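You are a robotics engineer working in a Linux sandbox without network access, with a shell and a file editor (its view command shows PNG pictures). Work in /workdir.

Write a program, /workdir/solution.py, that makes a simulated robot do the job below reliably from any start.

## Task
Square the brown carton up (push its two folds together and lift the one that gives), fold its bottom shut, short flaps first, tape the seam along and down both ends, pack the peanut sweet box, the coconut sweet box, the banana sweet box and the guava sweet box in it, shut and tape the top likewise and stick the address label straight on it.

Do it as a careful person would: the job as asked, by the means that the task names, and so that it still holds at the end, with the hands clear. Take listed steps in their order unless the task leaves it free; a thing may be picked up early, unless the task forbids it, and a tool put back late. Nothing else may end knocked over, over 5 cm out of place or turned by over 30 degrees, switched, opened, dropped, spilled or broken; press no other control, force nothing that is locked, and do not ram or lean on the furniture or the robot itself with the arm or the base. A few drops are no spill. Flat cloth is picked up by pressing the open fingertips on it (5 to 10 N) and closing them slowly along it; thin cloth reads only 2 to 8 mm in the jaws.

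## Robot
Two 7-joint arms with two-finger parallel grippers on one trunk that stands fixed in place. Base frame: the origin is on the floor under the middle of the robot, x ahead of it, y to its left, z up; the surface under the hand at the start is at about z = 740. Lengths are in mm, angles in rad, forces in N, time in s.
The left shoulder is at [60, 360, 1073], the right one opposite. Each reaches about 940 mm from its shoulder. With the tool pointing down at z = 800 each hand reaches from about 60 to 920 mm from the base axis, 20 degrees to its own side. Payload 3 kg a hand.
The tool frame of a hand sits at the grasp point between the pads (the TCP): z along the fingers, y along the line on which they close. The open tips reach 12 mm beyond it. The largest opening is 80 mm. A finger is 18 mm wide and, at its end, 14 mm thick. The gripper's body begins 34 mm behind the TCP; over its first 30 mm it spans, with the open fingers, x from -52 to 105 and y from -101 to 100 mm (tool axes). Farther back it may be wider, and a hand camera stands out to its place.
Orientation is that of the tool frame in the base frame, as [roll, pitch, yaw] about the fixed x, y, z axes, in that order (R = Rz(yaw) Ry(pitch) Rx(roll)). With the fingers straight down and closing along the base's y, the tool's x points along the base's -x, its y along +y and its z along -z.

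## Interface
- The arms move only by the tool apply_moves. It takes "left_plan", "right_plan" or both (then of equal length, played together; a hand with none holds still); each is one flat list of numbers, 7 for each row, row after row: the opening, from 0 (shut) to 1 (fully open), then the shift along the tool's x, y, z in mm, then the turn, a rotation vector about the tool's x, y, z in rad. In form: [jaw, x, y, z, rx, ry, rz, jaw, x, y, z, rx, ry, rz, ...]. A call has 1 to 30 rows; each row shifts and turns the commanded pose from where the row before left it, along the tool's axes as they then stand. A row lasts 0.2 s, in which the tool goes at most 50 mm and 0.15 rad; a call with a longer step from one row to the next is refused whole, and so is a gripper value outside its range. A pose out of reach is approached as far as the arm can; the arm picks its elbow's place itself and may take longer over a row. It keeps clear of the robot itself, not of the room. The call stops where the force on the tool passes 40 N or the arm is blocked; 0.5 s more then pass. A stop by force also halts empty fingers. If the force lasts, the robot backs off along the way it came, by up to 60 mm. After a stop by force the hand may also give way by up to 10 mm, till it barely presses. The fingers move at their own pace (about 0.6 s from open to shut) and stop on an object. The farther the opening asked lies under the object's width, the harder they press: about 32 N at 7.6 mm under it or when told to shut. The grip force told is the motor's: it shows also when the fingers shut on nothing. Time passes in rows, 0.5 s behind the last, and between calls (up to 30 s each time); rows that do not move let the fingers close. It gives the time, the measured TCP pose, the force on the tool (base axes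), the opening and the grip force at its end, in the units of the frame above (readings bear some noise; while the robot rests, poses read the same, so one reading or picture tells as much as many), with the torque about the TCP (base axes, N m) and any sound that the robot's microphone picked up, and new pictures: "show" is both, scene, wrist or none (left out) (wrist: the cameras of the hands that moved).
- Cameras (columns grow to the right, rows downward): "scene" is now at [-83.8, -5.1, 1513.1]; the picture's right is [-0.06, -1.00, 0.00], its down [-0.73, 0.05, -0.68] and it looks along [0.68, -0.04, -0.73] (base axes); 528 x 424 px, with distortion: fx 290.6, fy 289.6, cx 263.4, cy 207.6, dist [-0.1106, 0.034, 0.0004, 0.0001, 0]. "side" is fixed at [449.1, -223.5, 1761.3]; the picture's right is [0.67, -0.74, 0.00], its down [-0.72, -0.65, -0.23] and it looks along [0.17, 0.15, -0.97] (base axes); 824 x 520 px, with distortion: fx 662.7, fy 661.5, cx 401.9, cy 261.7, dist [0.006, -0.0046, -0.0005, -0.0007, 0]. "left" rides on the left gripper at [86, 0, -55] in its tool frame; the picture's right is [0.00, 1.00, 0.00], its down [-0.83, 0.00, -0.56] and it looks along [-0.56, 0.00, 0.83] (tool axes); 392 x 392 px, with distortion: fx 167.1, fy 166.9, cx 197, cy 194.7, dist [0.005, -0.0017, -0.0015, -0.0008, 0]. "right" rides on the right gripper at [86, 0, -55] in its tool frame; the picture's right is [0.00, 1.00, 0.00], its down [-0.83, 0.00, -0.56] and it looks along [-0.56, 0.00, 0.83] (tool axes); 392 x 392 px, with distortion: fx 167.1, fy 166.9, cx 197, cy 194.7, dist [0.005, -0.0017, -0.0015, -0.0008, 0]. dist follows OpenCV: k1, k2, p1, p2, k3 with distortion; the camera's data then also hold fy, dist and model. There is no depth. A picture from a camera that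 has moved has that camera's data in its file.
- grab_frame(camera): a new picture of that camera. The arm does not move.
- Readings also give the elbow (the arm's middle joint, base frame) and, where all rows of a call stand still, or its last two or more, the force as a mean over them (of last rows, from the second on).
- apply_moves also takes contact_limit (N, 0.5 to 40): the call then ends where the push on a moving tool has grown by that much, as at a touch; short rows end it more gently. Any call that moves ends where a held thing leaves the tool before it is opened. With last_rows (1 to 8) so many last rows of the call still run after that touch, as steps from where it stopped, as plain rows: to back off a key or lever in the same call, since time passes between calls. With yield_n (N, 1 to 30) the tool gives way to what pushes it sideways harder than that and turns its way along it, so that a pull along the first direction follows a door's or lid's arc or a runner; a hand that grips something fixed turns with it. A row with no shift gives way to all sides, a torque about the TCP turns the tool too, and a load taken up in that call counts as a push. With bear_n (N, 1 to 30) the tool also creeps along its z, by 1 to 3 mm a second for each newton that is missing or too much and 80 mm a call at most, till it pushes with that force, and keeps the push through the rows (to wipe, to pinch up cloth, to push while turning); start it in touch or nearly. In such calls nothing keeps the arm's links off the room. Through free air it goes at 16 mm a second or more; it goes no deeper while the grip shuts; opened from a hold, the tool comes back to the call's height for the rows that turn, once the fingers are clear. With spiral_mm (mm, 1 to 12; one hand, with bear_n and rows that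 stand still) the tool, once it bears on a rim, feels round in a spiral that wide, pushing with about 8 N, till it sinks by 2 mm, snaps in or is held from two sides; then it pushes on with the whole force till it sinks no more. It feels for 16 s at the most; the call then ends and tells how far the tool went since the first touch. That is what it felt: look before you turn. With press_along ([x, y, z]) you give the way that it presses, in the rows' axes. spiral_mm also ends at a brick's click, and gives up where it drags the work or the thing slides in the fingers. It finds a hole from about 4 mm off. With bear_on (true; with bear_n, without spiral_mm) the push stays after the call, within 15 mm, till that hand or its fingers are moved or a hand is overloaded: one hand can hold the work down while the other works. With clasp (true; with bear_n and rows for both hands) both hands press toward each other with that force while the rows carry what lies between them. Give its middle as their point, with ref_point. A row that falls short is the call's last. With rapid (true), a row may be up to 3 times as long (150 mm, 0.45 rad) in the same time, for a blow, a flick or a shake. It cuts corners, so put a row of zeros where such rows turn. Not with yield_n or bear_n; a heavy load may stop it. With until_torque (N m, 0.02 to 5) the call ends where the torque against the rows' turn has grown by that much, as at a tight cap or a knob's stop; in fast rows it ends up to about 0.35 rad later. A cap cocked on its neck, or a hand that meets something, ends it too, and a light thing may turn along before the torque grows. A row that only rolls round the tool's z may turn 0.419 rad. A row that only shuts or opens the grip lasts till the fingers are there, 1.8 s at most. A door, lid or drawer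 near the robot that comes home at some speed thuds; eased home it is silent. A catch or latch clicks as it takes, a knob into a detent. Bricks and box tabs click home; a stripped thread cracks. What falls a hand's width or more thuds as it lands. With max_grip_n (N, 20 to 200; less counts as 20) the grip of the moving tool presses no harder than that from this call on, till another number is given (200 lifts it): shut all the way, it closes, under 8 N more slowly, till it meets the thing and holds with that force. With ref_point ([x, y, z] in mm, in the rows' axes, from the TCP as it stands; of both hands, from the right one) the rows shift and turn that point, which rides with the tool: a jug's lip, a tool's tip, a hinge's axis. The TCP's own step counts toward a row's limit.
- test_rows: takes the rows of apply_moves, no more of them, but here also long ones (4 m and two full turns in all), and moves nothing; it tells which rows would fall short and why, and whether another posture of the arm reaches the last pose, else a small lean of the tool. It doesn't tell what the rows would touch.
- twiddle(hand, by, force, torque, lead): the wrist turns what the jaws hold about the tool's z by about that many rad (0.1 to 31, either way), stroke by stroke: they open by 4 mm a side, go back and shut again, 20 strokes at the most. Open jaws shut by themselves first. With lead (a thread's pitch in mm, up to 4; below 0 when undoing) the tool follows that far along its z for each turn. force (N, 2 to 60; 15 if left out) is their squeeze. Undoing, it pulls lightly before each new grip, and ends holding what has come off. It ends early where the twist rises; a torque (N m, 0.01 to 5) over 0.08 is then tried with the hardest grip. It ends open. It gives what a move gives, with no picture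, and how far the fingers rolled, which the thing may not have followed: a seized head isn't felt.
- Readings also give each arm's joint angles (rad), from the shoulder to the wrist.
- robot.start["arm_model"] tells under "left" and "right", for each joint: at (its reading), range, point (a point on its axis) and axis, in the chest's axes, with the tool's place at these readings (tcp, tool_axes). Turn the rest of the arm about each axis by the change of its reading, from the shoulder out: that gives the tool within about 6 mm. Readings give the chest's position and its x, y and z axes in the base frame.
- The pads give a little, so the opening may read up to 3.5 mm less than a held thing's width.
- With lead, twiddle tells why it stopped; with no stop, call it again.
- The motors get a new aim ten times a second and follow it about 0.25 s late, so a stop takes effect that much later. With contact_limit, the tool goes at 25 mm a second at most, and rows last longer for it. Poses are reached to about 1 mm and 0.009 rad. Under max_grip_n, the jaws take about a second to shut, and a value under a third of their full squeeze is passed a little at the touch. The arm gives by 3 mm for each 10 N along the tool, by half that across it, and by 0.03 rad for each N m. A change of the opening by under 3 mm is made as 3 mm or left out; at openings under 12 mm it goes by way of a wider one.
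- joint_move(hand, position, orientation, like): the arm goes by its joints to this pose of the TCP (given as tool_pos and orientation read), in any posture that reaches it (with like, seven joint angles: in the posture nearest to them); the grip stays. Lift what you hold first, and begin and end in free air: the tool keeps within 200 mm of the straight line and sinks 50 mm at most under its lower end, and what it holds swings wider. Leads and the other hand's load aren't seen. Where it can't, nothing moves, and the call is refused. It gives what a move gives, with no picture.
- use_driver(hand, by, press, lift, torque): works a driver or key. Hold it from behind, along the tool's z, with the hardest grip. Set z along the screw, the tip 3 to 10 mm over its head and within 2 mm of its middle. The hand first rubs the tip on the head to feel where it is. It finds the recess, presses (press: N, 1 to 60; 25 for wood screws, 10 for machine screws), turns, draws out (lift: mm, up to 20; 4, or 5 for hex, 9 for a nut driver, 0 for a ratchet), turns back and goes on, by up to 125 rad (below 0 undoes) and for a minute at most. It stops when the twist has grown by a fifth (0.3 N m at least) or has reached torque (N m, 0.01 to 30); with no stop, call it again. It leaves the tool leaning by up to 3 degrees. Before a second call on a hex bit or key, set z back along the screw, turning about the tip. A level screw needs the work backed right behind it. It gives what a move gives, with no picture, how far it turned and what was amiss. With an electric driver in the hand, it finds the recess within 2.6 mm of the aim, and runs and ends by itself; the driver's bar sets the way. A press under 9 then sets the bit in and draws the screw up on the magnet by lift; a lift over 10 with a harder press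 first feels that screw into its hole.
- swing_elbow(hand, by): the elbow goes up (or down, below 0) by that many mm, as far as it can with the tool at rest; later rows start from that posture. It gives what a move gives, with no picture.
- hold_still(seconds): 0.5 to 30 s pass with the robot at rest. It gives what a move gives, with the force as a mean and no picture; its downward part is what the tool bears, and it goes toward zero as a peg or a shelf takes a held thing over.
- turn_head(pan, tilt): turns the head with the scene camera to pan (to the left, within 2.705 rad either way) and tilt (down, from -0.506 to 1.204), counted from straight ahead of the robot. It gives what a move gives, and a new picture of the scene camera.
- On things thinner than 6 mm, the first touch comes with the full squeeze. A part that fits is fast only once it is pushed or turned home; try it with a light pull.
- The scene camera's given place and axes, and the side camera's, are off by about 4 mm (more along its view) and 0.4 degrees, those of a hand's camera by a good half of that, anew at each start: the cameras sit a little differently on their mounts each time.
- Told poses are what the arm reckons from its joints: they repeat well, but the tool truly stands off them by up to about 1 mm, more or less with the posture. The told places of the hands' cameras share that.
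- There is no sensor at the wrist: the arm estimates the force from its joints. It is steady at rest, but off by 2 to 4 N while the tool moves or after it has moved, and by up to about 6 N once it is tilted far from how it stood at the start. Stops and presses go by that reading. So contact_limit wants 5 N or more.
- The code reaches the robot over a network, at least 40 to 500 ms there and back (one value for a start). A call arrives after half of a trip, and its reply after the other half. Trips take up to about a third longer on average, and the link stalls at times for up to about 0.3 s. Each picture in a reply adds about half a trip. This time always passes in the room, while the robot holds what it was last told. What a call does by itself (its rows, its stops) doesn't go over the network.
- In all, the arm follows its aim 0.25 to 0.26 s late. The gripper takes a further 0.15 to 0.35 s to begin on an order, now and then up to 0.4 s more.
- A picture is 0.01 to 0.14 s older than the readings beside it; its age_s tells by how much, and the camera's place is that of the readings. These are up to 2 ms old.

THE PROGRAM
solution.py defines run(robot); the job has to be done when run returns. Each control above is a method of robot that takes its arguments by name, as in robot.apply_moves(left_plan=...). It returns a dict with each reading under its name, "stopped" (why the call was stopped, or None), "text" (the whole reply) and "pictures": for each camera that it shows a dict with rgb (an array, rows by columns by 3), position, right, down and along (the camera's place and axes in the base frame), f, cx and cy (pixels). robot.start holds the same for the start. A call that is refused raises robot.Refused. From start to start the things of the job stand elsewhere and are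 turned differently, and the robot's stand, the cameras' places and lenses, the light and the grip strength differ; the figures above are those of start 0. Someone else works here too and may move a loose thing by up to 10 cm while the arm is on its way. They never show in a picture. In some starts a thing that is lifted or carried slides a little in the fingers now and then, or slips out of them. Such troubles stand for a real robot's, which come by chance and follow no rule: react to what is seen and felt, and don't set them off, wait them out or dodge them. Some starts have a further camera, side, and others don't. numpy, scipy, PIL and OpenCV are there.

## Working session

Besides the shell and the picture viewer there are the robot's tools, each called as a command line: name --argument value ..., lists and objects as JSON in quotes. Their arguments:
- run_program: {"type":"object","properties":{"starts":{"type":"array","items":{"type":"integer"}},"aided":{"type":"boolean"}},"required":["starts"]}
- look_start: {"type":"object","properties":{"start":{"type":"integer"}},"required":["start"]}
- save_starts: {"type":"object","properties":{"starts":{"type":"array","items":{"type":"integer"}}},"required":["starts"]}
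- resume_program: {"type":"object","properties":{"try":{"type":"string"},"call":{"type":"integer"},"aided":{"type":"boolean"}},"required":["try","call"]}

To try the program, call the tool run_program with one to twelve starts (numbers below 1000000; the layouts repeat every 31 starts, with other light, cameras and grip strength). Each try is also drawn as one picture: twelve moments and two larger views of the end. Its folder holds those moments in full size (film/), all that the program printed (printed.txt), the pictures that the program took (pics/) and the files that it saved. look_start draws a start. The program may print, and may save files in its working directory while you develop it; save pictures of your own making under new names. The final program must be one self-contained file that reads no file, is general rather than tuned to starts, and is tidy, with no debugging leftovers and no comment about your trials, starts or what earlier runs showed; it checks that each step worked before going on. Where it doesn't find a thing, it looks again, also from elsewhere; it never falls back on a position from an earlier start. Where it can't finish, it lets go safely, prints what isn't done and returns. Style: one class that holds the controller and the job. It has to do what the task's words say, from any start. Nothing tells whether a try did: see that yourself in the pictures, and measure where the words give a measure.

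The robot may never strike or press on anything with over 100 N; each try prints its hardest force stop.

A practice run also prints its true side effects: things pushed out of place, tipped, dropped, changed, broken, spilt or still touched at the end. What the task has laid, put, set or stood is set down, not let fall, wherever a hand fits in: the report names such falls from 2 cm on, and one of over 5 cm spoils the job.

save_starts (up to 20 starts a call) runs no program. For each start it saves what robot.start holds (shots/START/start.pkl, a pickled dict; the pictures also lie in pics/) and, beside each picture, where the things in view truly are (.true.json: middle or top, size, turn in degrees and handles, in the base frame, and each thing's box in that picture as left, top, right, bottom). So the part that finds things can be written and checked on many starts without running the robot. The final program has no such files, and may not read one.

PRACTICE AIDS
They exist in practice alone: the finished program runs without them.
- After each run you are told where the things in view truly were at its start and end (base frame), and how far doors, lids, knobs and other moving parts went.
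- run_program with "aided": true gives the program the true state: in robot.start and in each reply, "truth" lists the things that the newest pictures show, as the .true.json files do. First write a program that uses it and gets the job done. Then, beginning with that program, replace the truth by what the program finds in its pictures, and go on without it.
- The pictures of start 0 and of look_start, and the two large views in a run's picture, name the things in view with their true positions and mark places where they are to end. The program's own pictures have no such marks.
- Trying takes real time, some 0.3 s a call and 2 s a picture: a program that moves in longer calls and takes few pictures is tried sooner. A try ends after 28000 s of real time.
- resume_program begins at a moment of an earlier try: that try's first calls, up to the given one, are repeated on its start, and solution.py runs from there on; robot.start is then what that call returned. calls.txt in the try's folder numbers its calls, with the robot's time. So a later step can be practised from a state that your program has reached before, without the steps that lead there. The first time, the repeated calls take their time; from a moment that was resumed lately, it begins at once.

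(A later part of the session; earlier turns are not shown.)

```bash
cd /workdir; cat src/e_flaps.py src/f_late.py src/g_pack.py src/h_label.py src/y_run.py src/z_tail.py
```

```text
    # ---------------------------------------------------------------- flaps and tape

    def fold_short_flaps(self):
        self.find_carton()
        outward, across = {'left': -self.along, 'right': self.along}, np.cross(UP, self.along)

        def push(hand, angle, back=0):
            hinge = self.centre + (HALF_LENGTH + BOARD / 2) * outward[hand] + SHORT_HINGE * UP
            point, normal = on_flap(hinge, -outward[hand], angle, np.interp(angle, [0, 55, 85], [62, 55, 42]))
            point += np.interp(angle, [30, 75], [0, 20]) * SIDE[hand] * across
            lean = 30 if hand == 'left' else np.interp(angle, [0, 20, 80], [2, 8, 15])
            return touching(tool(heading(-outward[hand]), lean), point + back * normal, normal)

        aside = -130 * across + 50 * UP
        self.move(right=pose(self.centre + (60, -200, 250), tool(90)))
        self.move(**{h: [(shift(push(h, 0, 20), 90 * UP if h == 'left' else aside), 0.0), push(h, 0, 20)] for h in HANDS})
        self.move(**{h: push(h, 0, 6) for h in HANDS}, step=15)
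        self.move(**{h: [push(h, angle) for angle in range(0, 106, 15)] for h in HANDS}, step=6)
        self.note('shorts')
        self.wait(12)
        self.move(**{h: [push(h, 80), push(h, 60), push(h, 45, 10), shift(push(h, 45, 10), 70 * UP)] for h in HANDS}, step=20)
        self.move(left=shift(self.target['left'], 200 * Y), right=pose(self.centre + (30, -200, 250), tool(90)))
        self.flaps[2:] = 63, 63

    def fold_long_flaps(self):
        """The right hand keeps the short flaps down until the left long flap lies over them."""
        self.find_carton()
        across = np.cross(UP, self.along)

        def push(hand, angle, back=0):
            outward = SIDE[hand] * across
            hinge = self.centre + (HALF_WIDTH + BOARD / 2) * outward + LONG_HINGE * UP
            point, normal = on_flap(hinge, -outward, angle, np.interp(angle, [0, 25, 50, 80], [66, 64, 58, 50]))
            return touching(tool(heading(-outward), 35), point + back * normal, normal, 48)

        def come(hand, back):
            ready = shift(push(hand, -60), back * SIDE[hand] * across)
            self.move(**{hand: [(shift(ready, 90 * UP), 0.6), ready]})

        holder = pose(self.centre - 44 * across + (SHORT_HINGE - 2) * UP, tool(heading(across)))
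        self.move(right=[(shift(holder, 150 * UP), 1.0), shift(holder, 70 * UP)])
        self.move(right=holder, step=8)
        self.note('holder')
        come('left', 22)
        self.move(left=[push('left', angle) for angle in range(-60, 51, 10)], step=6)
        self.note('left 50')
        self.move(right=shift(holder, 140 * UP))
        self.note('holder out')
        come('right', 42)
        self.move(right=[push('right', angle) for angle in range(-60, 51, 10)], step=6)
        self.note('right 50')
        self.move(**{h: [push(h, angle) for angle in (60, 70, 80, 92)] for h in HANDS}, step=5)
        self.note('both')
        self.wait(8)
        self.move(**{h: [push(h, 70), push(h, 50), push(h, 35), shift(push(h, 35), 80 * UP)] for h in HANDS}, step=15)
        self.flaps = [53, 53, 90, 90]

    def hold_seam(self):
        """The left hand presses both long flaps shut near the robot's end of the seam."""
        hold = touching(tool(heading(self.along), 10), self.centre - 65 * self.along + LID * UP, UP, 80)
        self.park('right')
        self.move(left=[(shift(hold, 130 * UP), 1.0), shift(hold, 70 * UP)])
        self.move(left=shift(hold, 8 * UP), step=8)
        self.grip('left', 0.3)
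        self.move(left=shift(hold, -7 * UP), step=3)

    def grip_gun(self, in_gun):
        self.move(right=self.way_to('right', shift(self.gun @ in_gun, 45 * UP), 0.6))
        print('hover', self.still_there('gun', 'right'))
        self.move(right=self.gun @ in_gun, step=10, spare=PARTS['gun'])
        self.grip('right', 0, max_grip_n=200, spare=PARTS['gun'])
        self.forget('gun')

    def release_gun(self):
        self.grip('right', 0.6)
        self.nudge('right', 60 * UP)
        self.note_place('gun', self.gun)

    def shift_gun(self, goal):
        """Slides the lying gun with the fingers leaning forward, in which pose they reach farther."""
        in_gun = pose(GUN_GRIP, tool(0, 15))
        self.grip_gun(in_gun)
        self.move(right=goal @ in_gun, step=10)
        self.gun = goal
        self.release_gun()

    def take_gun(self):
        self.gun = self.gun_home = self.find('gun')
        self.in_gun = pose(GUN_GRIP, tool(0, np.interp(self.centre[0], [535, 565], [-20, -10])))
        missing = 25 - slack('right', self.gun @ self.in_gun)
        if missing > 0:
            self.shift_gun(shift(self.gun, 1.2 * missing * unit((shoulder('right') - self.gun[:3, 3]) * (1, 1, 0))))
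        self.grip_gun(self.in_gun)
        way = self.gun_way()
        self.move(right=way[1:-1], step=20, turn=4)
        self.feel_roller()
        self.move(right=way[-1])
        self.gun_note('up')

    def feel_roller(self):
        """Sets the roller on the table to learn how far the gun stands out of the fingers."""
        def height(frame):
            return place(frame @ np.linalg.inv(self.in_gun), ROLLER)[2] - ROLLER_RADIUS - TABLE

        before = self.force('right')[2]
        self.nudge('right', (6 - height(self.target['right'])) * UP)
        while self.force('right')[2] - before < 5:
            if height(self.target['right']) < -15:
                raise Trouble('the tape gun is not in the hand')
            self.nudge('right', -3 * UP, step=2)
            print('  feel', height(self.target['right']), height(self.measured('right')), self.force('right')[2] - before)
        self.in_gun = shift(self.in_gun, -height(self.measured('right')) * X)

    def gun_way(self):
        """Stands the gun up beside the carton. Its nose stays on the table, or it would droop in the fingers."""
        upright = gun_frame(vec(max(600, self.edge + 50), min(self.centre[1] - 200, -420), 0), -UP, -X)
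        rim = ROLLER + vec(*[(ROLLER_RADIUS * cos(a), ROLLER_RADIUS * sin(a), z) for a in range(0, 360, 15) for z in (-29, 27)])
        way = []
        for part in np.linspace(0, 1, 10):
            orientation = self.gun[:3, :3] @ cv2.Rodrigues(part * turn_between(self.gun, upright))[0]
            roller = (1 - part) * place(self.gun, ROLLER) + part * place(upright, ROLLER)
            frame = pose(roller - orientation @ ROLLER, orientation)
            rise = TABLE + np.interp(part, [0, 0.1, 0.7, 1], [0, 0.5, 1.5, 30]) - place(frame, rim)[:, 2].min()
            way.append(shift(frame, rise * UP) @ self.in_gun)
        return way + [shift(way[-1], (self.centre[2] - TABLE + 50) * UP)]

    def put_gun_back(self):
        way = self.gun_way()[::-1]
        self.move(right=way[:2])
        self.move(right=way[2:], step=20, turn=4)
        self.gun_note('down')
        self.release_gun()
        if np.linalg.norm(self.gun[:3, 3] - self.gun_home[:3, 3]) > 15:
            self.gun = self.find('gun')
            self.shift_gun(self.gun_home)
        self.park('right')

    def run_tape(self, deeper):
        """Rolls the tape up the far end, along the seam toward the robot and down the near end; tells whether it ran everywhere.

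        The roller is aimed a few mm inside the card, and less so at the two edges, where it would jam. At the near end
        the gun is tilted as far as the arm allows, so that the push does not twist it in the fingers.
        """
        across, end, wall = np.cross(UP, self.along), HALF_LENGTH + BOARD, HALF_LENGTH + BOARD + 3 - deeper

        def at(along, up, tilt):
            roller = self.centre + along * self.along + (LID + up) * UP
            return gun_frame(roller, -sin(tilt) * self.along - cos(tilt) * UP, sin(tilt) * UP - cos(tilt) * self.along) @ self.in_gun

        def roll(*stages, step=5):
            self.heard = []
            self.move(right=[at(*stage) for stage in stages], step=step)
            print(stages[-1], np.round(place(self.measured('right') @ np.linalg.inv(self.in_gun), ROLLER) - self.centre - LID * UP, 1), self.force('right'), self.reading['right_wrist_torque'][1], self.gap('right'), *self.heard)
            return self.heard.count('rip')

        roll((end + 35, 50, -8), (end + 25, -47, -8), step=30)
        far = roll((end + 14, -47, -8), (wall, -44, -8), step=3) + roll((wall, 3, -8))
        roll((end + 2, 10, -8), (end - 2, 12, -8), step=3)
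        top = roll((end - 12, 9.5, -8), (end - 22, 7.5, -8), (45, 7.5 - deeper / 2, -8))
        side = touching(tool(heading(-across), 30), self.centre + 58 * across + LID * UP, UP, 80)
        lifted = shift(self.target['left'], 40 * UP)
        self.move(left=[lifted, shift(lifted, 120 * across), (shift(side, 40 * across + 40 * UP), 1.0), shift(side, 8 * UP)])
        self.move(left=shift(side, -9 * UP), step=3)
        top += roll((-30, 7 - deeper / 2, -18), (-end, 6, -45))
        away = [at(-end - 26, 10, -45), at(-end, 90, -30)]
        tilt = next((tilt for tilt in (-66, -62, -58, -54)
                     if self.reachable(right=[at(-end - 11, 0, tilt), at(-end - 24, -44, tilt), *away])), -50)
        roll((-end - 10, 5, -50), (-end - 11, -1, tilt), step=3)
        near = roll((-end - 8, -9, tilt), (-wall - 2, -16, tilt), step=3) + roll((-wall - 2, -44, tilt))
        roll((-end - 22, -44, tilt))
        self.move(right=away, left=[shift(side, 40 * UP), shift(side, 150 * across + 100 * UP)], step=25)
        self.note('off')
        print('rips', far, top, near, self.reading['right_grip_force'])
        return far > 0 and top > 6 and near > 0

    def tape(self):
        for deeper in (0, 2, 3):
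            self.find_carton()
            self.hold_seam()
            self.flaps = [90] * 4
            self.take_gun()
            laid = self.run_tape(deeper)
            self.park('left')
            self.put_gun_back()
            if laid:
                return
        raise Trouble('the tape does not come off the gun')
    # ---------------------------------------------------------------- turning over, packing

    def palm(self, hand, quarter, angle, away, clear):
        """The pose in which a hand clasps the carton by its long wall, at angle into its first or second quarter turn.

        The fingertips only hold on card while they are nearly square to it.
        """
        start, lean, along, up = ((180, -10, -77, 40), (270, 15, -67, 56))[quarter]
        across = np.cross(UP, self.along)
        inward = -SIDE[hand] * across
        outline = vec(*[(x, 0, z) for x in (-108.5, 108.5) for z in (-LID, LONG_HINGE + FLAP)])
        orientation = spin(across, start + angle) @ aim(cos(lean) * inward - sin(lean) * UP, UP)
        middle = vec(*self.centre[:2], TABLE + clear - (outline @ spin(Y, start + angle).T)[:, 2].min())
        point = middle + spin(across, angle) @ (along * self.along + up * UP) - inward * (HALF_WIDTH + BOARD + away)
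        return pose(point - orientation @ vec(9 * np.sign(lean), 0, 12), orientation)

    def turn_over(self):
        """Tips the carton away from the robot in two quarter turns."""
        def both(*stages, **options):
            self.move(**{hand: [self.palm(hand, quarter, *stage) for stage in stages] for hand in HANDS}, **options)

        self.find_carton()
        for quarter, press in ((0, -5), (1, -8)):
            self.move(**{hand: (self.palm(hand, quarter, 0, 30, 70), 0.44) for hand in HANDS})
            both((0, 14, 20), (0, 10, 0))
            both((0, press, 0), step=3)
            self.note('clasped')
            both(*[(angle, press, 10) for angle in range(0, 91, 10)], step=15, turn=5)
            self.note('tipped')
            room = min(self.clearance(hand, self.palm(hand, quarter, 90, away, 0), 0.44)[0] for hand in HANDS for away in (press, 12))
            rest = np.clip(8 - room, 0, 10)
            both((90, press, rest), (90, 4, rest), step=3)
            both((90, 12, rest), (90, 14, 25), (90, 30, 70))
        self.park(*HANDS)
        self.centre[2], self.flaps = TABLE + LID, [0, 0, 0, 0]

    def spread_flaps(self):
        """Bends both long flaps outward so that the hands can dip between them."""
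        self.find_carton()
        across = np.cross(UP, self.along)

        def push(hand, angle):
            outward = SIDE[hand] * across
            point, normal = on_flap(self.centre + HALF_WIDTH * outward + LONG_HINGE * UP, outward, angle, 56)
            orientation = aim(-cos(25) * UP - sin(25) * outward, outward)
            return pose(point - orientation @ vec(9, 0, 12), orientation)

        self.move(**{h: [(shift(push(h, -20), 70 * UP), 0.6), push(h, -20)] for h in HANDS})
        self.move(**{h: [push(h, angle) for angle in range(-10, 81, 10)] for h in HANDS}, step=6)
        self.note('spread')
        self.wait(3)
        self.move(**{h: [push(h, 60), push(h, 40), shift(push(h, 30), 120 * UP)] for h in HANDS}, step=20)
        self.flaps[:2] = -42, -42


    # ---------------------------------------------------------------- the sweet boxes

    def box_room(self, name, frame):
        """How far a box at this place stays from the other things and from the table's edges."""
        outline = place(frame, lattice(-vec(*SWEETS[name]) / 2, vec(*SWEETS[name]) / 2))
        edges = [frame[0, 3] - self.edge - 10, self.left_edge - frame[1, 3] - 15]
        return min(edges + [box_distance(outline, *thing) for other, thing in self.things.items() if other != name])

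    def grasp(self, name, box, pitches, things=None):
        """The best way to take a box by its long sides with the hand at one of these pitches."""
        length, width, height = SWEETS[name]
        found = []
        for yaw, pitch, play in product(wrap(heading(box[:3, 0]) + vec(0, 180) + 45) - 45, pitches, (22, 14)):
            offset, jaw = length / 2 - 10 if pitch < 0 else -7, (width + play) / 80
            frame = pose(box[:3, 3] + spin(UP, yaw) @ vec(offset, 0, height / 2 + 1), tool(yaw, pitch))
            room = min(self.clearance('left', shift(frame, rise * UP), jaw, [name], things)[0] for rise in (0, 20, 45, 70, 100))
            room = min(room, slack('left', frame) + 3, 190 + yaw, 95 - yaw)
            merit = min(room, 12) + play / 10 - abs(yaw + 60) / 100 - abs(pitch) / 10
            found.append((merit, SimpleNamespace(room=room, frame=frame, jaw=jaw, pitch=pitch)))
        return max(found, key=first)[1]

    def later_room(self, name, box):
        """The clearance with which a box at this place can be taken once the open carton stands at its spot."""
        gone = ('flat', *list(SWEETS)[:list(SWEETS).index(name)])
        things = {other: thing for other, thing in self.things.items() if other not in gone}
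        return self.grasp(name, box, [PACKING_PITCH[name]], {**parts_of('carton', level(*self.spot, 0)), **things}).room

    def free_sweet(self, name):
        """Presses the fingertips on a box that is hemmed in or far off and slides it to where it can be taken."""
        def ease(frame):
            return min(self.clearance('left', frame, 0.2, [name])[0] - 4, slack('left', frame))

        box = self.places[name]
        top, outward = box[:3, 3] + (SWEETS[name][2] / 2 - 3) * UP, heading(box[:3, 3] - shoulder('left'))
        touch = max((touching(tool(outward + turn, pitch), top - back * spin(UP, outward) @ X, UP, 16)
                     for back in (0, 14) for pitch in (0, 10) for turn in (0, -30, 30, -60, 60, -90, 90)), key=lambda frame: min(ease(frame), 10))
        for margin, distance, direction in product((10, 6), range(20, 200, 15), range(0, 360, 12)):
            by = distance * spin(UP, direction) @ X
            least_room, least_ease = min(self.box_room(name, box) - 1, margin - 4), min(ease(touch) - 1, margin - 6)
            if (all(self.box_room(name, shift(box, part * by)) > least_room and ease(shift(touch, part * by)) > least_ease
                    for part in np.linspace(1, 0, distance // 15, endpoint=False))
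                    and self.grasp(name, shift(box, by), ASIDE_PITCHES).room > margin):
                print('slide', by, ease(touch))
                self.move(left=self.way_to('left', shift(touch, 25 * UP), 0.2))
                self.move(left=touch, step=3, spare=[name])
                print('press', self.force('left'))
                self.move(left=shift(touch, by), step=8, spare=[name])
                self.nudge('left', 100 * UP, spare=[name])
                return self.note_place(name, shift(box, by))
        raise Trouble(f'there is no room to take the {name} sweet box')

    def take_sweet(self, name, pitches, make_room):
        """Picks a box up with the left hand and gives the hand's pitch."""
        for _ in range(6):
            grasp = self.grasp(name, self.find(name), pitches)
            if grasp.room < 5:
                make_room(name)
                continue
            self.move(left=self.way_to('left', shift(grasp.frame, 70 * UP), grasp.jaw), spare=[name])
            if not self.still_there(name, 'left'):
                continue
            self.move(left=grasp.frame, step=8, spare=[name])
            gap = self.grip('left', 0, max_grip_n=20, spare=[name])
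            print('gap', gap)
            if abs(gap + 1 - SWEETS[name][1]) > 4:
                raise Slipped(f'the {name} sweet box is not between the fingers')
            self.forget(name)
            self.nudge('left', 110 * UP)
            return grasp.pitch
        raise Trouble(f'the {name} sweet box cannot be picked up')

    def free_place(self, name, pitch):
        """The nearest place that the carton does not need and from which a box can easily be taken again."""
        now = self.places[name]
        places = [level(x, y, yaw, now[2, 3]) for x in np.arange(self.edge + 60, 850, 25)
                  for y in np.arange(-150, self.left_edge - 65, 25) for yaw in (0, -45, -90, -135)]
        places = [frame for frame in places if box_distance(self.needed, frame, SWEETS[name]) > 25]
        places.sort(key=lambda frame: np.linalg.norm(frame[:3, 3] - now[:3, 3]))
        for gap in (36, 24, 14):
            for frame in places:
                if self.box_room(name, frame) > gap and min(self.grasp(name, frame, [pitch]).room, self.later_room(name, frame)) > gap / 2:
                    return frame
        raise Trouble(f'there is no free place for the {name} sweet box')

    def set_aside(self, name):
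        pitch = self.take_sweet(name, ASIDE_PITCHES, self.free_sweet)
        goal = self.free_place(name, pitch)
        down = self.grasp(name, goal, [pitch])
        self.move(left=self.way_to('left', shift(down.frame, 60 * UP), height=980 if 'carton' in self.things else 880))
        self.move(left=down.frame, step=8)
        self.grip('left', down.jaw)
        self.nudge('left', 80 * UP)
        self.note_place(name, goal)

    def clear_boxes(self, names):
        """Sets the boxes aside that are in the carton's way or would be hard to take later, the one that is easiest to take first."""
        self.park('right')
        while names:
            name = max(names, key=lambda name: self.grasp(name, self.places[name], ASIDE_PITCHES).room)
            names.remove(name)
            self.persist(self.set_aside, name)
        self.park('left')

    def put_sweet(self, name, end, base):
        """Lowers the held box into the far (end 1) or near (end -1) half of the carton, onto the height base."""
        width, height = SWEETS[name][1:]
        tilted = PACKING_PITCH[name] < 0
        orientation = tool(heading(end * self.along), 6 if tilted else 0)

        def at(out, z):
            return pose(vec(*(self.centre + end * out * self.along)[:2], z), orientation)

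        out, low = (55, TABLE + 61) if tilted else (45, base + height - 4)
        self.move(left=self.way_to('left', at(40, 990)))
        self.move(left=[at(40, 930), at(40, 862), at(out, 838)], step=12, spare=PARTS['carton'])
        self.move(left=at(out, low), step=5, spare=PARTS['carton'])
        self.note('down'); print(self.measured('left')[:3, 3]); self.sweets()
        self.grip('left', (width + 12) / 80, spare=PARTS['carton'])
        self.move(left=[at(out, 838), at(40, 862)], step=15, spare=PARTS['carton'])
        self.move(left=at(40, 1020), spare=PARTS['carton'])
        self.sweets()

    def pack_sweet(self, name, end, base):
        self.take_sweet(name, [PACKING_PITCH[name]], self.set_aside)
        self.find_carton('right')
        self.note_place('carton', level(*self.centre[:2], heading(self.along)))
        self.put_sweet(name, end, base)

    def pack(self):
        """Stacks the boxes in two piles. The lower ones are held tilted, so that they reach down to the floor."""
        self.note_place('carton', level(*self.centre[:2], heading(self.along)))
        self.needed = footprint(self.places['carton'], 260, 300)
        levels = {1: TABLE + 2 * BOARD, -1: TABLE + 2 * BOARD}
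        self.park('right')
        for name, end in zip(SWEETS, (1, -1, 1, -1)):
            self.persist(self.pack_sweet, name, end, levels[end])
            self.loose.remove(name)
            levels[end] += SWEETS[name][2]
        self.park('left')
        self.forget('carton')

    # ---------------------------------------------------------------- the label

    def take_label(self):
        """Pinches the end of the label that stands over the feeder's edge and draws it off."""
        label = self.find('label')
        ahead = label[:3, 0]
        orientation = aim(cos(35) * ahead - sin(35) * UP, np.cross(UP, ahead))
        pinch = pose(place(label, (13 - LABEL[0] / 2, 0, 2)) - 12 * orientation[:, 2], orientation)
        del self.things['label']
        self.move(left=self.way_to('left', shift(pinch, 10 * UP - 30 * ahead), 0.3, 950))
        self.still_there('label', 'left')
        self.move(left=[shift(pinch, -25 * ahead), pinch], step=5, spare=['feeder'])
        print('gap', self.grip('left', 0, max_grip_n=200))
        self.move(left=shift(pinch, -90 * orientation[:, 2]), step=5, spare=['feeder'])
        self.nudge('left', 130 * UP)
        self.picture('left')

    def stick_label(self):
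        """Lays the label beside the seam, free end first, and presses it on."""
        self.find_carton('right')
        across = np.cross(UP, self.along)
        orientation = aim(cos(38) * self.along - sin(38) * UP, across)

        def at(angle, back=0):
            tips = self.centre + 38 * across + (40 - back - 87 * cos(angle)) * self.along + (LID + 87 * sin(angle)) * UP
            return pose(tips - 12 * orientation[:, 2], orientation)

        self.move(left=[shift(at(45), 80 * UP), shift(at(45), 15 * UP)])
        self.move(left=[at(angle) for angle in (45, 35, 25, 15, 11)], step=4)
        self.grip('left', 0.12)
        self.move(left=shift(at(11, 30), 8 * UP), step=3)
        self.nudge('left', 100 * UP)
        self.find_carton('right')
        dabs = [touching(tool(heading(self.along), 5), self.centre + 38 * np.cross(UP, self.along) + along * self.along + LID * UP, UP, 24)
                for along in (30, 10, -10, -30, -50)]
        self.move(left=[(shift(dabs[0], 70 * UP), 0.3), shift(dabs[0], 12 * UP)])
        for dab in dabs:
            self.move(left=[shift(dab, 8 * UP), shift(dab, -5 * UP), None, None], step=4)
            print('dab', self.force('left'))
            self.move(left=shift(dab, 8 * UP))
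        self.park('left')
        self.look_at('left', self.centre + LID * UP, 260)
        self.park('left')

    # ---------------------------------------------------------------- the job

    def steps(self):
        return ['survey', 'choose_spots', 'square_up', 'stand_up', 'spread_flaps', 'fold_short_flaps', 'fold_long_flaps', 'tape', 'turn_over',
                'spread_flaps', 'pack', 'fold_short_flaps', 'fold_long_flaps', 'tape', 'take_label', 'stick_label']


def run(robot):
    CartonPacker(robot).run()
```

```bash
cd /workdir; cat dev.py aid.py exp/full.py; echo ------; cat sim.py m4.py simall.sh; echo -----; cat mock.py off.py pic.py
```

```text
import pickle, os, base64
np.set_printoptions(suppress=True, precision=2, linewidth=220)
CK = None
LAST = {}
import builtins
def print(*a, **k):
    with open('out.txt', 'a') as f: builtins.print(*a, **k, file=f)
    if a and str(a[0]).startswith(('TROUBLE', 'DONE', 'Not done')): builtins.print(*a)
class Count:
    def __init__(s, r, n): s._r, s.n, s.start, s.Refused = r, n, r.start, r.Refused
    def __getattr__(s, k):
        f = getattr(s._r, k)
        def g(**kw):
            s.n += 1
            return f(**kw)
        return g
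class Dev(CartonPacker):
    truth = {}
    def carton_views(s, hands):
        s.truth = {}
        return super().carton_views(hands)
    def take(s, o):
        t = o.get('truth')
        if t:
            s.truth = dict(s.truth)
            for k in (t['things'] if isinstance(t, dict) else t):
                s.truth[k['name']] = k; n = k['name']
                if 'centre' in k and (n.endswith('box') or n in ('red tape gun', 'label feeder', 'brown carton')):
                    c = np.array(k['centre']); old = LAST.setdefault(n, (c, 0)); LAST[n] = (c, o.get('t'))
                    if np.linalg.norm(c - old[0]) > 12 and c[2] < 800: print(f"  MOVED {n} {old[0]}@{old[1]} -> {c}@{o.get('t')} yaw {k['yaw']} tilt {k.get('tilt')}")
        with open('log.txt', 'a') as f:
            f.write(f"{s.robot.n} t={o.get('t')} " + ' | '.join(f"{h[0]} {o.get(h + '_tool_pos')} F{o.get(h + '_contact_force')} g{o.get(h + '_finger_gap')} q{o.get(h + '_joint angles')}" for h in HANDS) + f" {o.get('heard') or ''} {o.get('stopped') or ''}\n")
        return super().take(o)
    def true_carton(s, cams=('side', 'scene')):
        if cams: s.truth = {}
        for c in cams:
            s.picture(c)
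            if sum(n.startswith('brown carton') for n in s.truth) >= 7: break
        t = {n[13:]: v for n, v in s.truth.items() if n.startswith('brown carton')}
        w = [v['now'] if 'back' not in n else 180 - v['now'] for n, v in t.items() if n.endswith('wall')]
        th = np.mean(w) if w else 90; e = vec(cos(th), 0, sin(th)); n = vec(-sin(th), 0, cos(th))
        mid = {'front': vec(0, 0, -1.75), 'back': 150 * e + vec(0, 0, 1.75), 'left': vec(-105, 0, 0) + 75 * e + 1.75 * n, 'right': vec(105, 0, 0) + 75 * e - 1.75 * n}
        A = []; B = []
        for k, v in t.items():
            p = k.split()
            if k == '': A.append(mid['front']); B.append(v['centre'])
            elif p[-1] == 'wall': A.append(mid[p[0]]); B.append(v['centre'])
            elif p[-1] == 'flap': A.append(mid[p[0]] + vec(0, (51 if p[0] in ('front', 'back') else 47) * (1 if p[1] == 'top' else -1), 0)); B.append(v['pivot'])
        if len(A) < 3: return None, th, ''
        A = np.array(A) - 75 * e; B = np.array(B, float)
        R = Rotation.align_vectors(B - B.mean(0), A - A.mean(0))[0].as_matrix(); c = B.mean(0) - R @ A.mean(0)
        sh = lambda n: ''.join(w[0] if w not in ('back', 'bottom') else {'back': 'k', 'bottom': 'B'}[w] for w in n.split()[:2])
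        return pose(c, np.c_[R[:, 0], -R[:, 2], R[:, 1]]), th, ' '.join(f"{sh(n)}={v['now']:.0f}" for n, v in sorted(t.items()) if n.endswith('flap'))
    def note(s, tag=''):
        if 'truth' not in s.robot.start: return None, 0
        K, th, fl = s.true_carton()
        where = f"c={np.round(K[:3, 3])} x={K[:3, 0]} z={K[:3, 2]}" if K is not None else '?'
        print(f" #{s.robot.n} t={s.reading['t']:.0f} {tag}: {where} th={th:.1f} {fl} Fl{s.force('left')} Fr{s.force('right')} {' '.join(s.heard[s.told:])}")
        s.told = len(s.heard)
        return K, th
    told = 0
    def checkpoint(s, name):
        d = {k: v for k, v in s.__dict__.items() if k not in ('robot', 'reading', 'ck', 'truth')}
        s.ck[name] = (s.robot.n, d)
        s.ck[name] = pickle.loads(pickle.dumps(s.ck[name]))
        pickle.dump(s.ck, open('ck.pkl', 'wb'))
    def play(s, steps):
        s.ck = {}
        for st in steps:
            name = st if isinstance(st, str) else st[0]
            s.checkpoint(name)
            print('STEP', name, 'call', s.robot.n, 't', round(s.reading['t']))
            try:
                getattr(s, st)() if isinstance(st, str) else st[1](s)
            except Trouble as e:
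                print('TROUBLE', name, s.robot.n, e); s.note('trouble'); s.checkpoint('trouble')
                for h in HANDS: print(h, s.measured(h)[:3, 3], s.reading[h + '_joint angles'])
                return
        s.checkpoint('end'); print('DONE')
def boot(robot):
    n, d = pickle.loads(base64.b64decode(CK)) if CK else (0, {})
    s = Dev(Count(robot, n)); s.__dict__.update(d); return s
def sweets(s):
    if 'truth' not in s.robot.start and not s.truth: return
    s.truth = {}; s.picture('left')
    print('   ', [(n[:3], np.round(np.array(t['centre']) - s.centre * [1, 1, 0]).tolist(), t['yaw'], t.get('tilt')) for n, t in s.truth.items() if 'sweet' in n and np.linalg.norm(np.array(t['centre']) - s.centre) < 150])
Dev.sweets = sweets
def _gun_note(s, tag):
    if 'truth' not in s.robot.start and not s.truth: return
    s.truth = {}; s.picture('right'); t = s.truth.get('red tape gun')
    if not t: return print(tag, 'gun unseen')
    G = np.linalg.inv(s.measured('right') @ np.linalg.inv(s.in_gun)); c, h = place(G, t['centre']), place(G, t['handles'][0])
    print('  gun', tag, 'centre', np.round(c, 1), 'handle', np.round(h, 1), 'droop %.1f' % np.degrees(np.arctan2(h[2] - c[2], c[0] - h[0])), s.force('right'))
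Dev.gun_note = _gun_note
def _recognise(s, name, views, *a):
    ok = CartonPacker.recognise(s, name, views, *a)
    t = s.truth.get({'gun': 'red tape gun', 'label': 'address label'}.get(name, name + ' sweet box'))
    f = s.places.get(name, np.eye(4))
    print('  see', name, ok, '%.2f' % s.match, f[:2, 3], '%.1f' % heading(f[:3, 0]), 'err %s %.1f' % (f[:2, 3] - t['centre'][:2], wrap(heading(f[:3, 0]) - t['yaw'], 90)) if t else '')
    return ok
Dev.recognise = _recognise
def _fit_carton(s, *a):
    try:
        r = CartonPacker.fit_carton(s, *a)
    finally:
        K, th, fl = s.true_carton(()) if s.truth else (None, 0, '')
        print(f'  #{s.robot.n} carton {s.match:.2f}', s.centre, end=' ')
    print('yaw %.1f' % r[0], np.round(r[1]), f'| err {s.centre - K[:3, 3]} {wrap(r[0] - heading(K[:3, 0]), 180):.1f} th={th:.0f} {fl}' if K is not None else '')
    return r
Dev.fit_carton = _fit_carton

def run(robot):
    s = boot(robot); steps = s.steps(); names = [n + '2' * (n in steps[:i]) for i, n in enumerate(steps)]
    todo = [(a, lambda s, b=b: getattr(s, b)()) for a, b in zip(names, steps)]
    s.play(todo[names.index(FROM) if FROM else 0:names.index(UNTIL) + 1 if UNTIL else None])
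------
"""kinematic dry runs of src/*.py with truth for perception: exec(open('sim.py').read())"""
import glob, pickle, sys, time, builtins
exec(''.join(open(f).read() for f in sorted(glob.glob('/workdir/src/*.py'))))
np.set_printoptions(suppress=True, precision=1, linewidth=200)
from mock import Mock
import kin
LAY = pickle.load(open('/workdir/layouts.pkl', 'rb'))
say = builtins.print
def print(*a): pass
class Sim(CartonPacker):
    told = 0; match = 1
    def __init__(s, lay=None, verbose=False):
        super().__init__(Mock(verbose=verbose)); s.true = {}; s.lay = lay
        if lay:
            s.true = {n: level(*lay[n], TABLE + SWEETS[n][2] / 2) for n in SWEETS}
            s.true.update(flat=level(*lay['flat']), gun=level(*lay['gun'], GUN_HEIGHT), label=level(*lay['label'], TABLE + 75))
    def note(s, *a): pass
    gun_note = sweets = feel_roller = calibrate = note
    def view(s, cam): return SimpleNamespace(matrix=np.zeros((3, 4)), seen=np.zeros((9, 9), np.uint8))
    def find_surroundings(s, view):
        s.edge, s.left_edge = s.lay['edge'], max(s.lay['left'], max(s.lay[n][1] for n in SWEETS) + 50)
        board = pose((s.lay['poster'] - 96 - 25, -280, TABLE), spin(Y, 24))
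        s.things['poster'] = (shift(board, board[:3, :3] @ (40, 0, 150)), (80, 680, 310))
    def recognise(s, name, views, *a): s.note_place(name, s.true[name]); return True
    def fit_carton(s, hands, shape, yaw, angles): s.carton_views(hands); return yaw, list(angles)
    def drag(s, way, *a): super().drag(way, *a); s.true['flat'] = way[-1]
    def note_place(s, name, frame):
        super().note_place(name, frame)
        if name in SWEETS: s.true[name] = frame
    def take_sweet(s, name, *a):
        s.width = SWEETS[name][1] - 1; return super().take_sweet(name, *a)
    width = 0
    def gap(s, hand): return s.width if s.jaw[hand] == 0 and hand == 'left' else super().gap(hand)
    def tried(s, *steps):
        n = len(s.robot.bad)
        try:
            for st in steps: getattr(s, st)()
        except Trouble as e:
            import traceback; return f'{st}: {e} ' + '<'.join(f'{f.name}:{f.lineno}' for f in traceback.extract_tb(e.__traceback__)[-2:-1])
        bad = s.robot.bad[n:]
        return ' '.join(sorted({f'{h[0]}:{f}:{w:.2f}' for h, f, w in bad if w == max(b[2] for b in bad if b[:2] == (h, f)) and w > .02}))
import os; os.chdir('/workdir'); import sys; sys.path.insert(0,'.')
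exec(open('sim.py').read())
for n in map(int,sys.argv[2:]) if len(sys.argv)>2 else range(31):
    s=Sim(LAY[n]); out=[]; t=time.time(); moved=[]
    sa=s.set_aside; s.set_aside=lambda a:(moved.append(a[:2]),sa(a))
    fs=s.free_sweet; s.free_sweet=lambda a:(moved.append('~'+a[:2]),fs(a))
    for st in s.steps()[:int(sys.argv[1])]:
        r=s.tried(st)
        if st=='stand_up':
            s.centre, s.along, s.flaps = vec(*s.spot, TABLE + LONG_HINGE + FLAP), X, [0, 0, 0, 0]; s.robot=type(s.robot)(); s.take(s.robot.start); s.target={h:s.measured(h) for h in HANDS}; continue
        if st=='choose_spots': info=f"{s.flat_spot[:2,3]} {vec(*s.spot)} room {s.room(s.reserved):.0f}"
        if r: out.append(st[:10]+'> '+r)
        if r.startswith(st+':'): break
    say(n,info,moved,out,'%.0fs'%(time.time()-t))
#!/bin/bash
(python3 m4.py $1 $(seq 0 2 30) > /tmp/a.txt 2>&1 &  python3 m4.py $1 $(seq 1 2 29) > /tmp/b.txt 2>&1; wait); grep -hv "^ *IK" /tmp/a.txt /tmp/b.txt | sort -n | sed -E "s/'[a-z_]+> [lr]:[^']*',? ?//g; s/'//g" | cut -c1-200
-----
"""python3 mock.py [run call]: runs solution.py against a kinematic mock (no contact, no pictures)."""
import sys, re, glob, os, pickle, numpy as np, runpy
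from scipy.spatial.transform import Rotation as Rot
import kin, lib
class Mock:
    class Refused(Exception): pass
    def __init__(s, q=None, verbose=True):
        s.q = q or {'left': np.array([0, -.5, 0, 2.6, 0, 1.05, 0.]), 'right': np.array([-.3, -.5, 0, 2.6, 0, 1.05, -.3])}
        s.T = {h: kin.ARM[h].fk(s.q[h])[0] for h in s.q}; s.j = {h: 1. for h in s.q}; s.t = 0; s.start = s.reply(); s.start['arm_model'] = kin.O['arm_model']; s.bad = []; s.verbose = verbose
    def reply(s):
        o = {'t': s.t, 'stopped': None, 'text': '', 'pictures': {k: None for k in ('left', 'right', 'scene', 'side')}}
        for h in s.q:
            o.update({h + '_tool_pos': s.T[h][:3, 3].tolist(), h + '_orientation': Rot.from_matrix(s.T[h][:3, :3]).as_euler('xyz').tolist(), h + '_contact_force': [0, 0, 0],
                      h + '_finger_gap': s.j[h] * 80, h + '_grip_force': 0, h + '_joint angles': np.round(s.q[h], 2).tolist(), h + '_elbow': [0, 0, 1400]})
        return o
    def test_rows(s, **k): return {'text': 'ok'}
    def apply_moves(s, **k):
        for h in s.q:
            if h + '_plan' in k:
                rows = np.reshape(k[h + '_plan'], (-1, 7)); assert len(rows) <= 30; worst = 0
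                for r in rows:
                    assert np.linalg.norm(r[1:4]) <= 50 and np.linalg.norm(r[4:]) <= .15 and 0 <= r[0] <= 1
                    s.T[h] = s.T[h] @ lib.pose(r[1:4], lib.Rv(r[4:])); s.j[h] = r[0]
                    s.q[h], n = kin.ARM[h].ik(s.T[h], s.q[h])
                    if n > worst: worst, at = n, (s.T[h][:3, 3].round(), s.q[h].round(2))
                if worst > .01:
                    f = sys._getframe(); names = []
                    while f: names.append(f.f_code.co_name); f = f.f_back
                    s.bad.append((h, names[3] if names[2] == 'move' else names[2], worst))
                    if s.verbose: print('   IK', h, names[2:5], round(worst, 3), *at)
        s.t += len(rows) * .2 + .6; return s.reply()
    def hold_still(s, seconds): s.t += seconds; return s.reply()
    def joint_move(s, hand, position, orientation, like=None):
        s.T[hand] = lib.pose(position, Rot.from_euler('xyz', orientation).as_matrix()); s.q[hand] = kin.ARM[hand].ik(s.T[hand], like)[0]; return s.reply()
    def grab_frame(s, camera): return s.reply()
    def turn_head(s, **k): return s.reply()
if __name__ == '__main__':
    src = os.path.abspath('solution.py'); os.makedirs('/tmp/mock', exist_ok=True); os.chdir('/tmp/mock')
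    g = runpy.run_path(src); D = g['Dev']
    for n in ('note', 'gun_note', 'find_carton', 'true_things', 'sweets', 'feel_roller'): setattr(D, n, lambda *a, **k: None)
    g['run'](Mock())
"""offline access to the perception: exec(open('off.py').read())"""
import glob, json, re, sys, time
exec(''.join(open(f).read() for f in sorted(glob.glob('/workdir/src/*.py'))))
np.set_printoptions(suppress=True, precision=1, linewidth=200)
import data, kin
class Off(CartonPacker):
    def __init__(s):
        s.reading = {}; s.hand_points = np.vstack([lattice(*p) for p in HAND_PARTS]); s.greys = {}; s.edge = 500.; s.things = {}; s.mounts = {h: [] for h in HANDS}; s.places = {}; s.loose = list(SWEETS)
    def picture(s, cam): return s.pic
    def see(s, cam, pic, frames=None, gaps=None, elbows=None):
        s.pic = pic
        for h in HANDS:
            T = (frames or {}).get(h, pose((380, 560 * SIDE[h], 1100), tool()))
            if h == cam:
                R = vec(pic['right'], pic['down'], pic['along']).T @ vec((0, 1, 0), (-.826, 0, -.563), (-.563, 0, .826)); T = pose(pic['position'] - R @ vec(86, 0, -55), R)
            s.reading.update({h + '_tool_pos': T[:3, 3], h + '_orientation': Rotation.from_matrix(T[:3, :3]).as_euler('xyz'), h + '_finger_gap': (gaps or {}).get(h, 80), h + '_elbow': (elbows or {}).get(h, (0, 420 * SIDE[h], 1400))})
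        v = s.view(cam); v.pic = pic; return v
def show(v, shapes=(), k=2, ev=None):
    p = v.pic; lens = vec((p['f'], 0, p['cx']), (0, p['fy'], p['cy']), (0, 0, 1))
    im = cv2.undistort(p['rgb'], lens, vec(*p['dist']))[..., ::-1] if ev is None else np.uint8(np.dstack([(evidence(v, ev) + 1) * 110] * 3))
    im = cv2.resize(np.uint8(im * (0.6 + 0.4 * v.seen[..., None])), None, fx=k, fy=k, interpolation=cv2.INTER_CUBIC)
    for sh in shapes:
        for part in sh: cv2.polylines(im, [cv2.convexHull(np.int32((project(v, part)[0] + .5) * k * 16 - 8))], True, (0, 255, 0), 1, cv2.LINE_AA, 4)
    return im

import pickle
def off(run, ck=None):
    d = glob.glob('/workdir/runs/' + run)[0]; c = pickle.load(open(d + '/ck.pkl', 'rb')); o = Off(); o.__dict__.update(c[ck or list(c)[-1]][1]); o.dir = d
    o.shot = lambda n, **k: (lambda f: o.see(f.split('_')[-1][:-4], data.load(f), **k))(glob.glob(f'{d}/pics/{n:03d}_*.png')[0])
    return o
"""pic.py run call [call..]: picture files taken by these calls"""
import sys,glob,json,re
def at(run, call):
    d=glob.glob('/workdir/runs/'+run)[0]
    t=float([l.split()[1] for l in open(d+'/calls.txt') if l.split() and l.split()[0]==str(call)][0])
    lines=[l.split() for l in open(d+'/calls.txt') if l.split() and l.split()[0].isdigit()]
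    k=sum(1 for l in lines if int(l[0])<=call and l[3] in('grab_frame','turn_head'))
    fs=[f for f in sorted(glob.glob(d+'/pics/*.png')) if not f.split('/')[-1].startswith('000')]
    return fs[k-1]
if __name__=='__main__': print(*[at(sys.argv[1],int(c)) for c in sys.argv[2:]])
```

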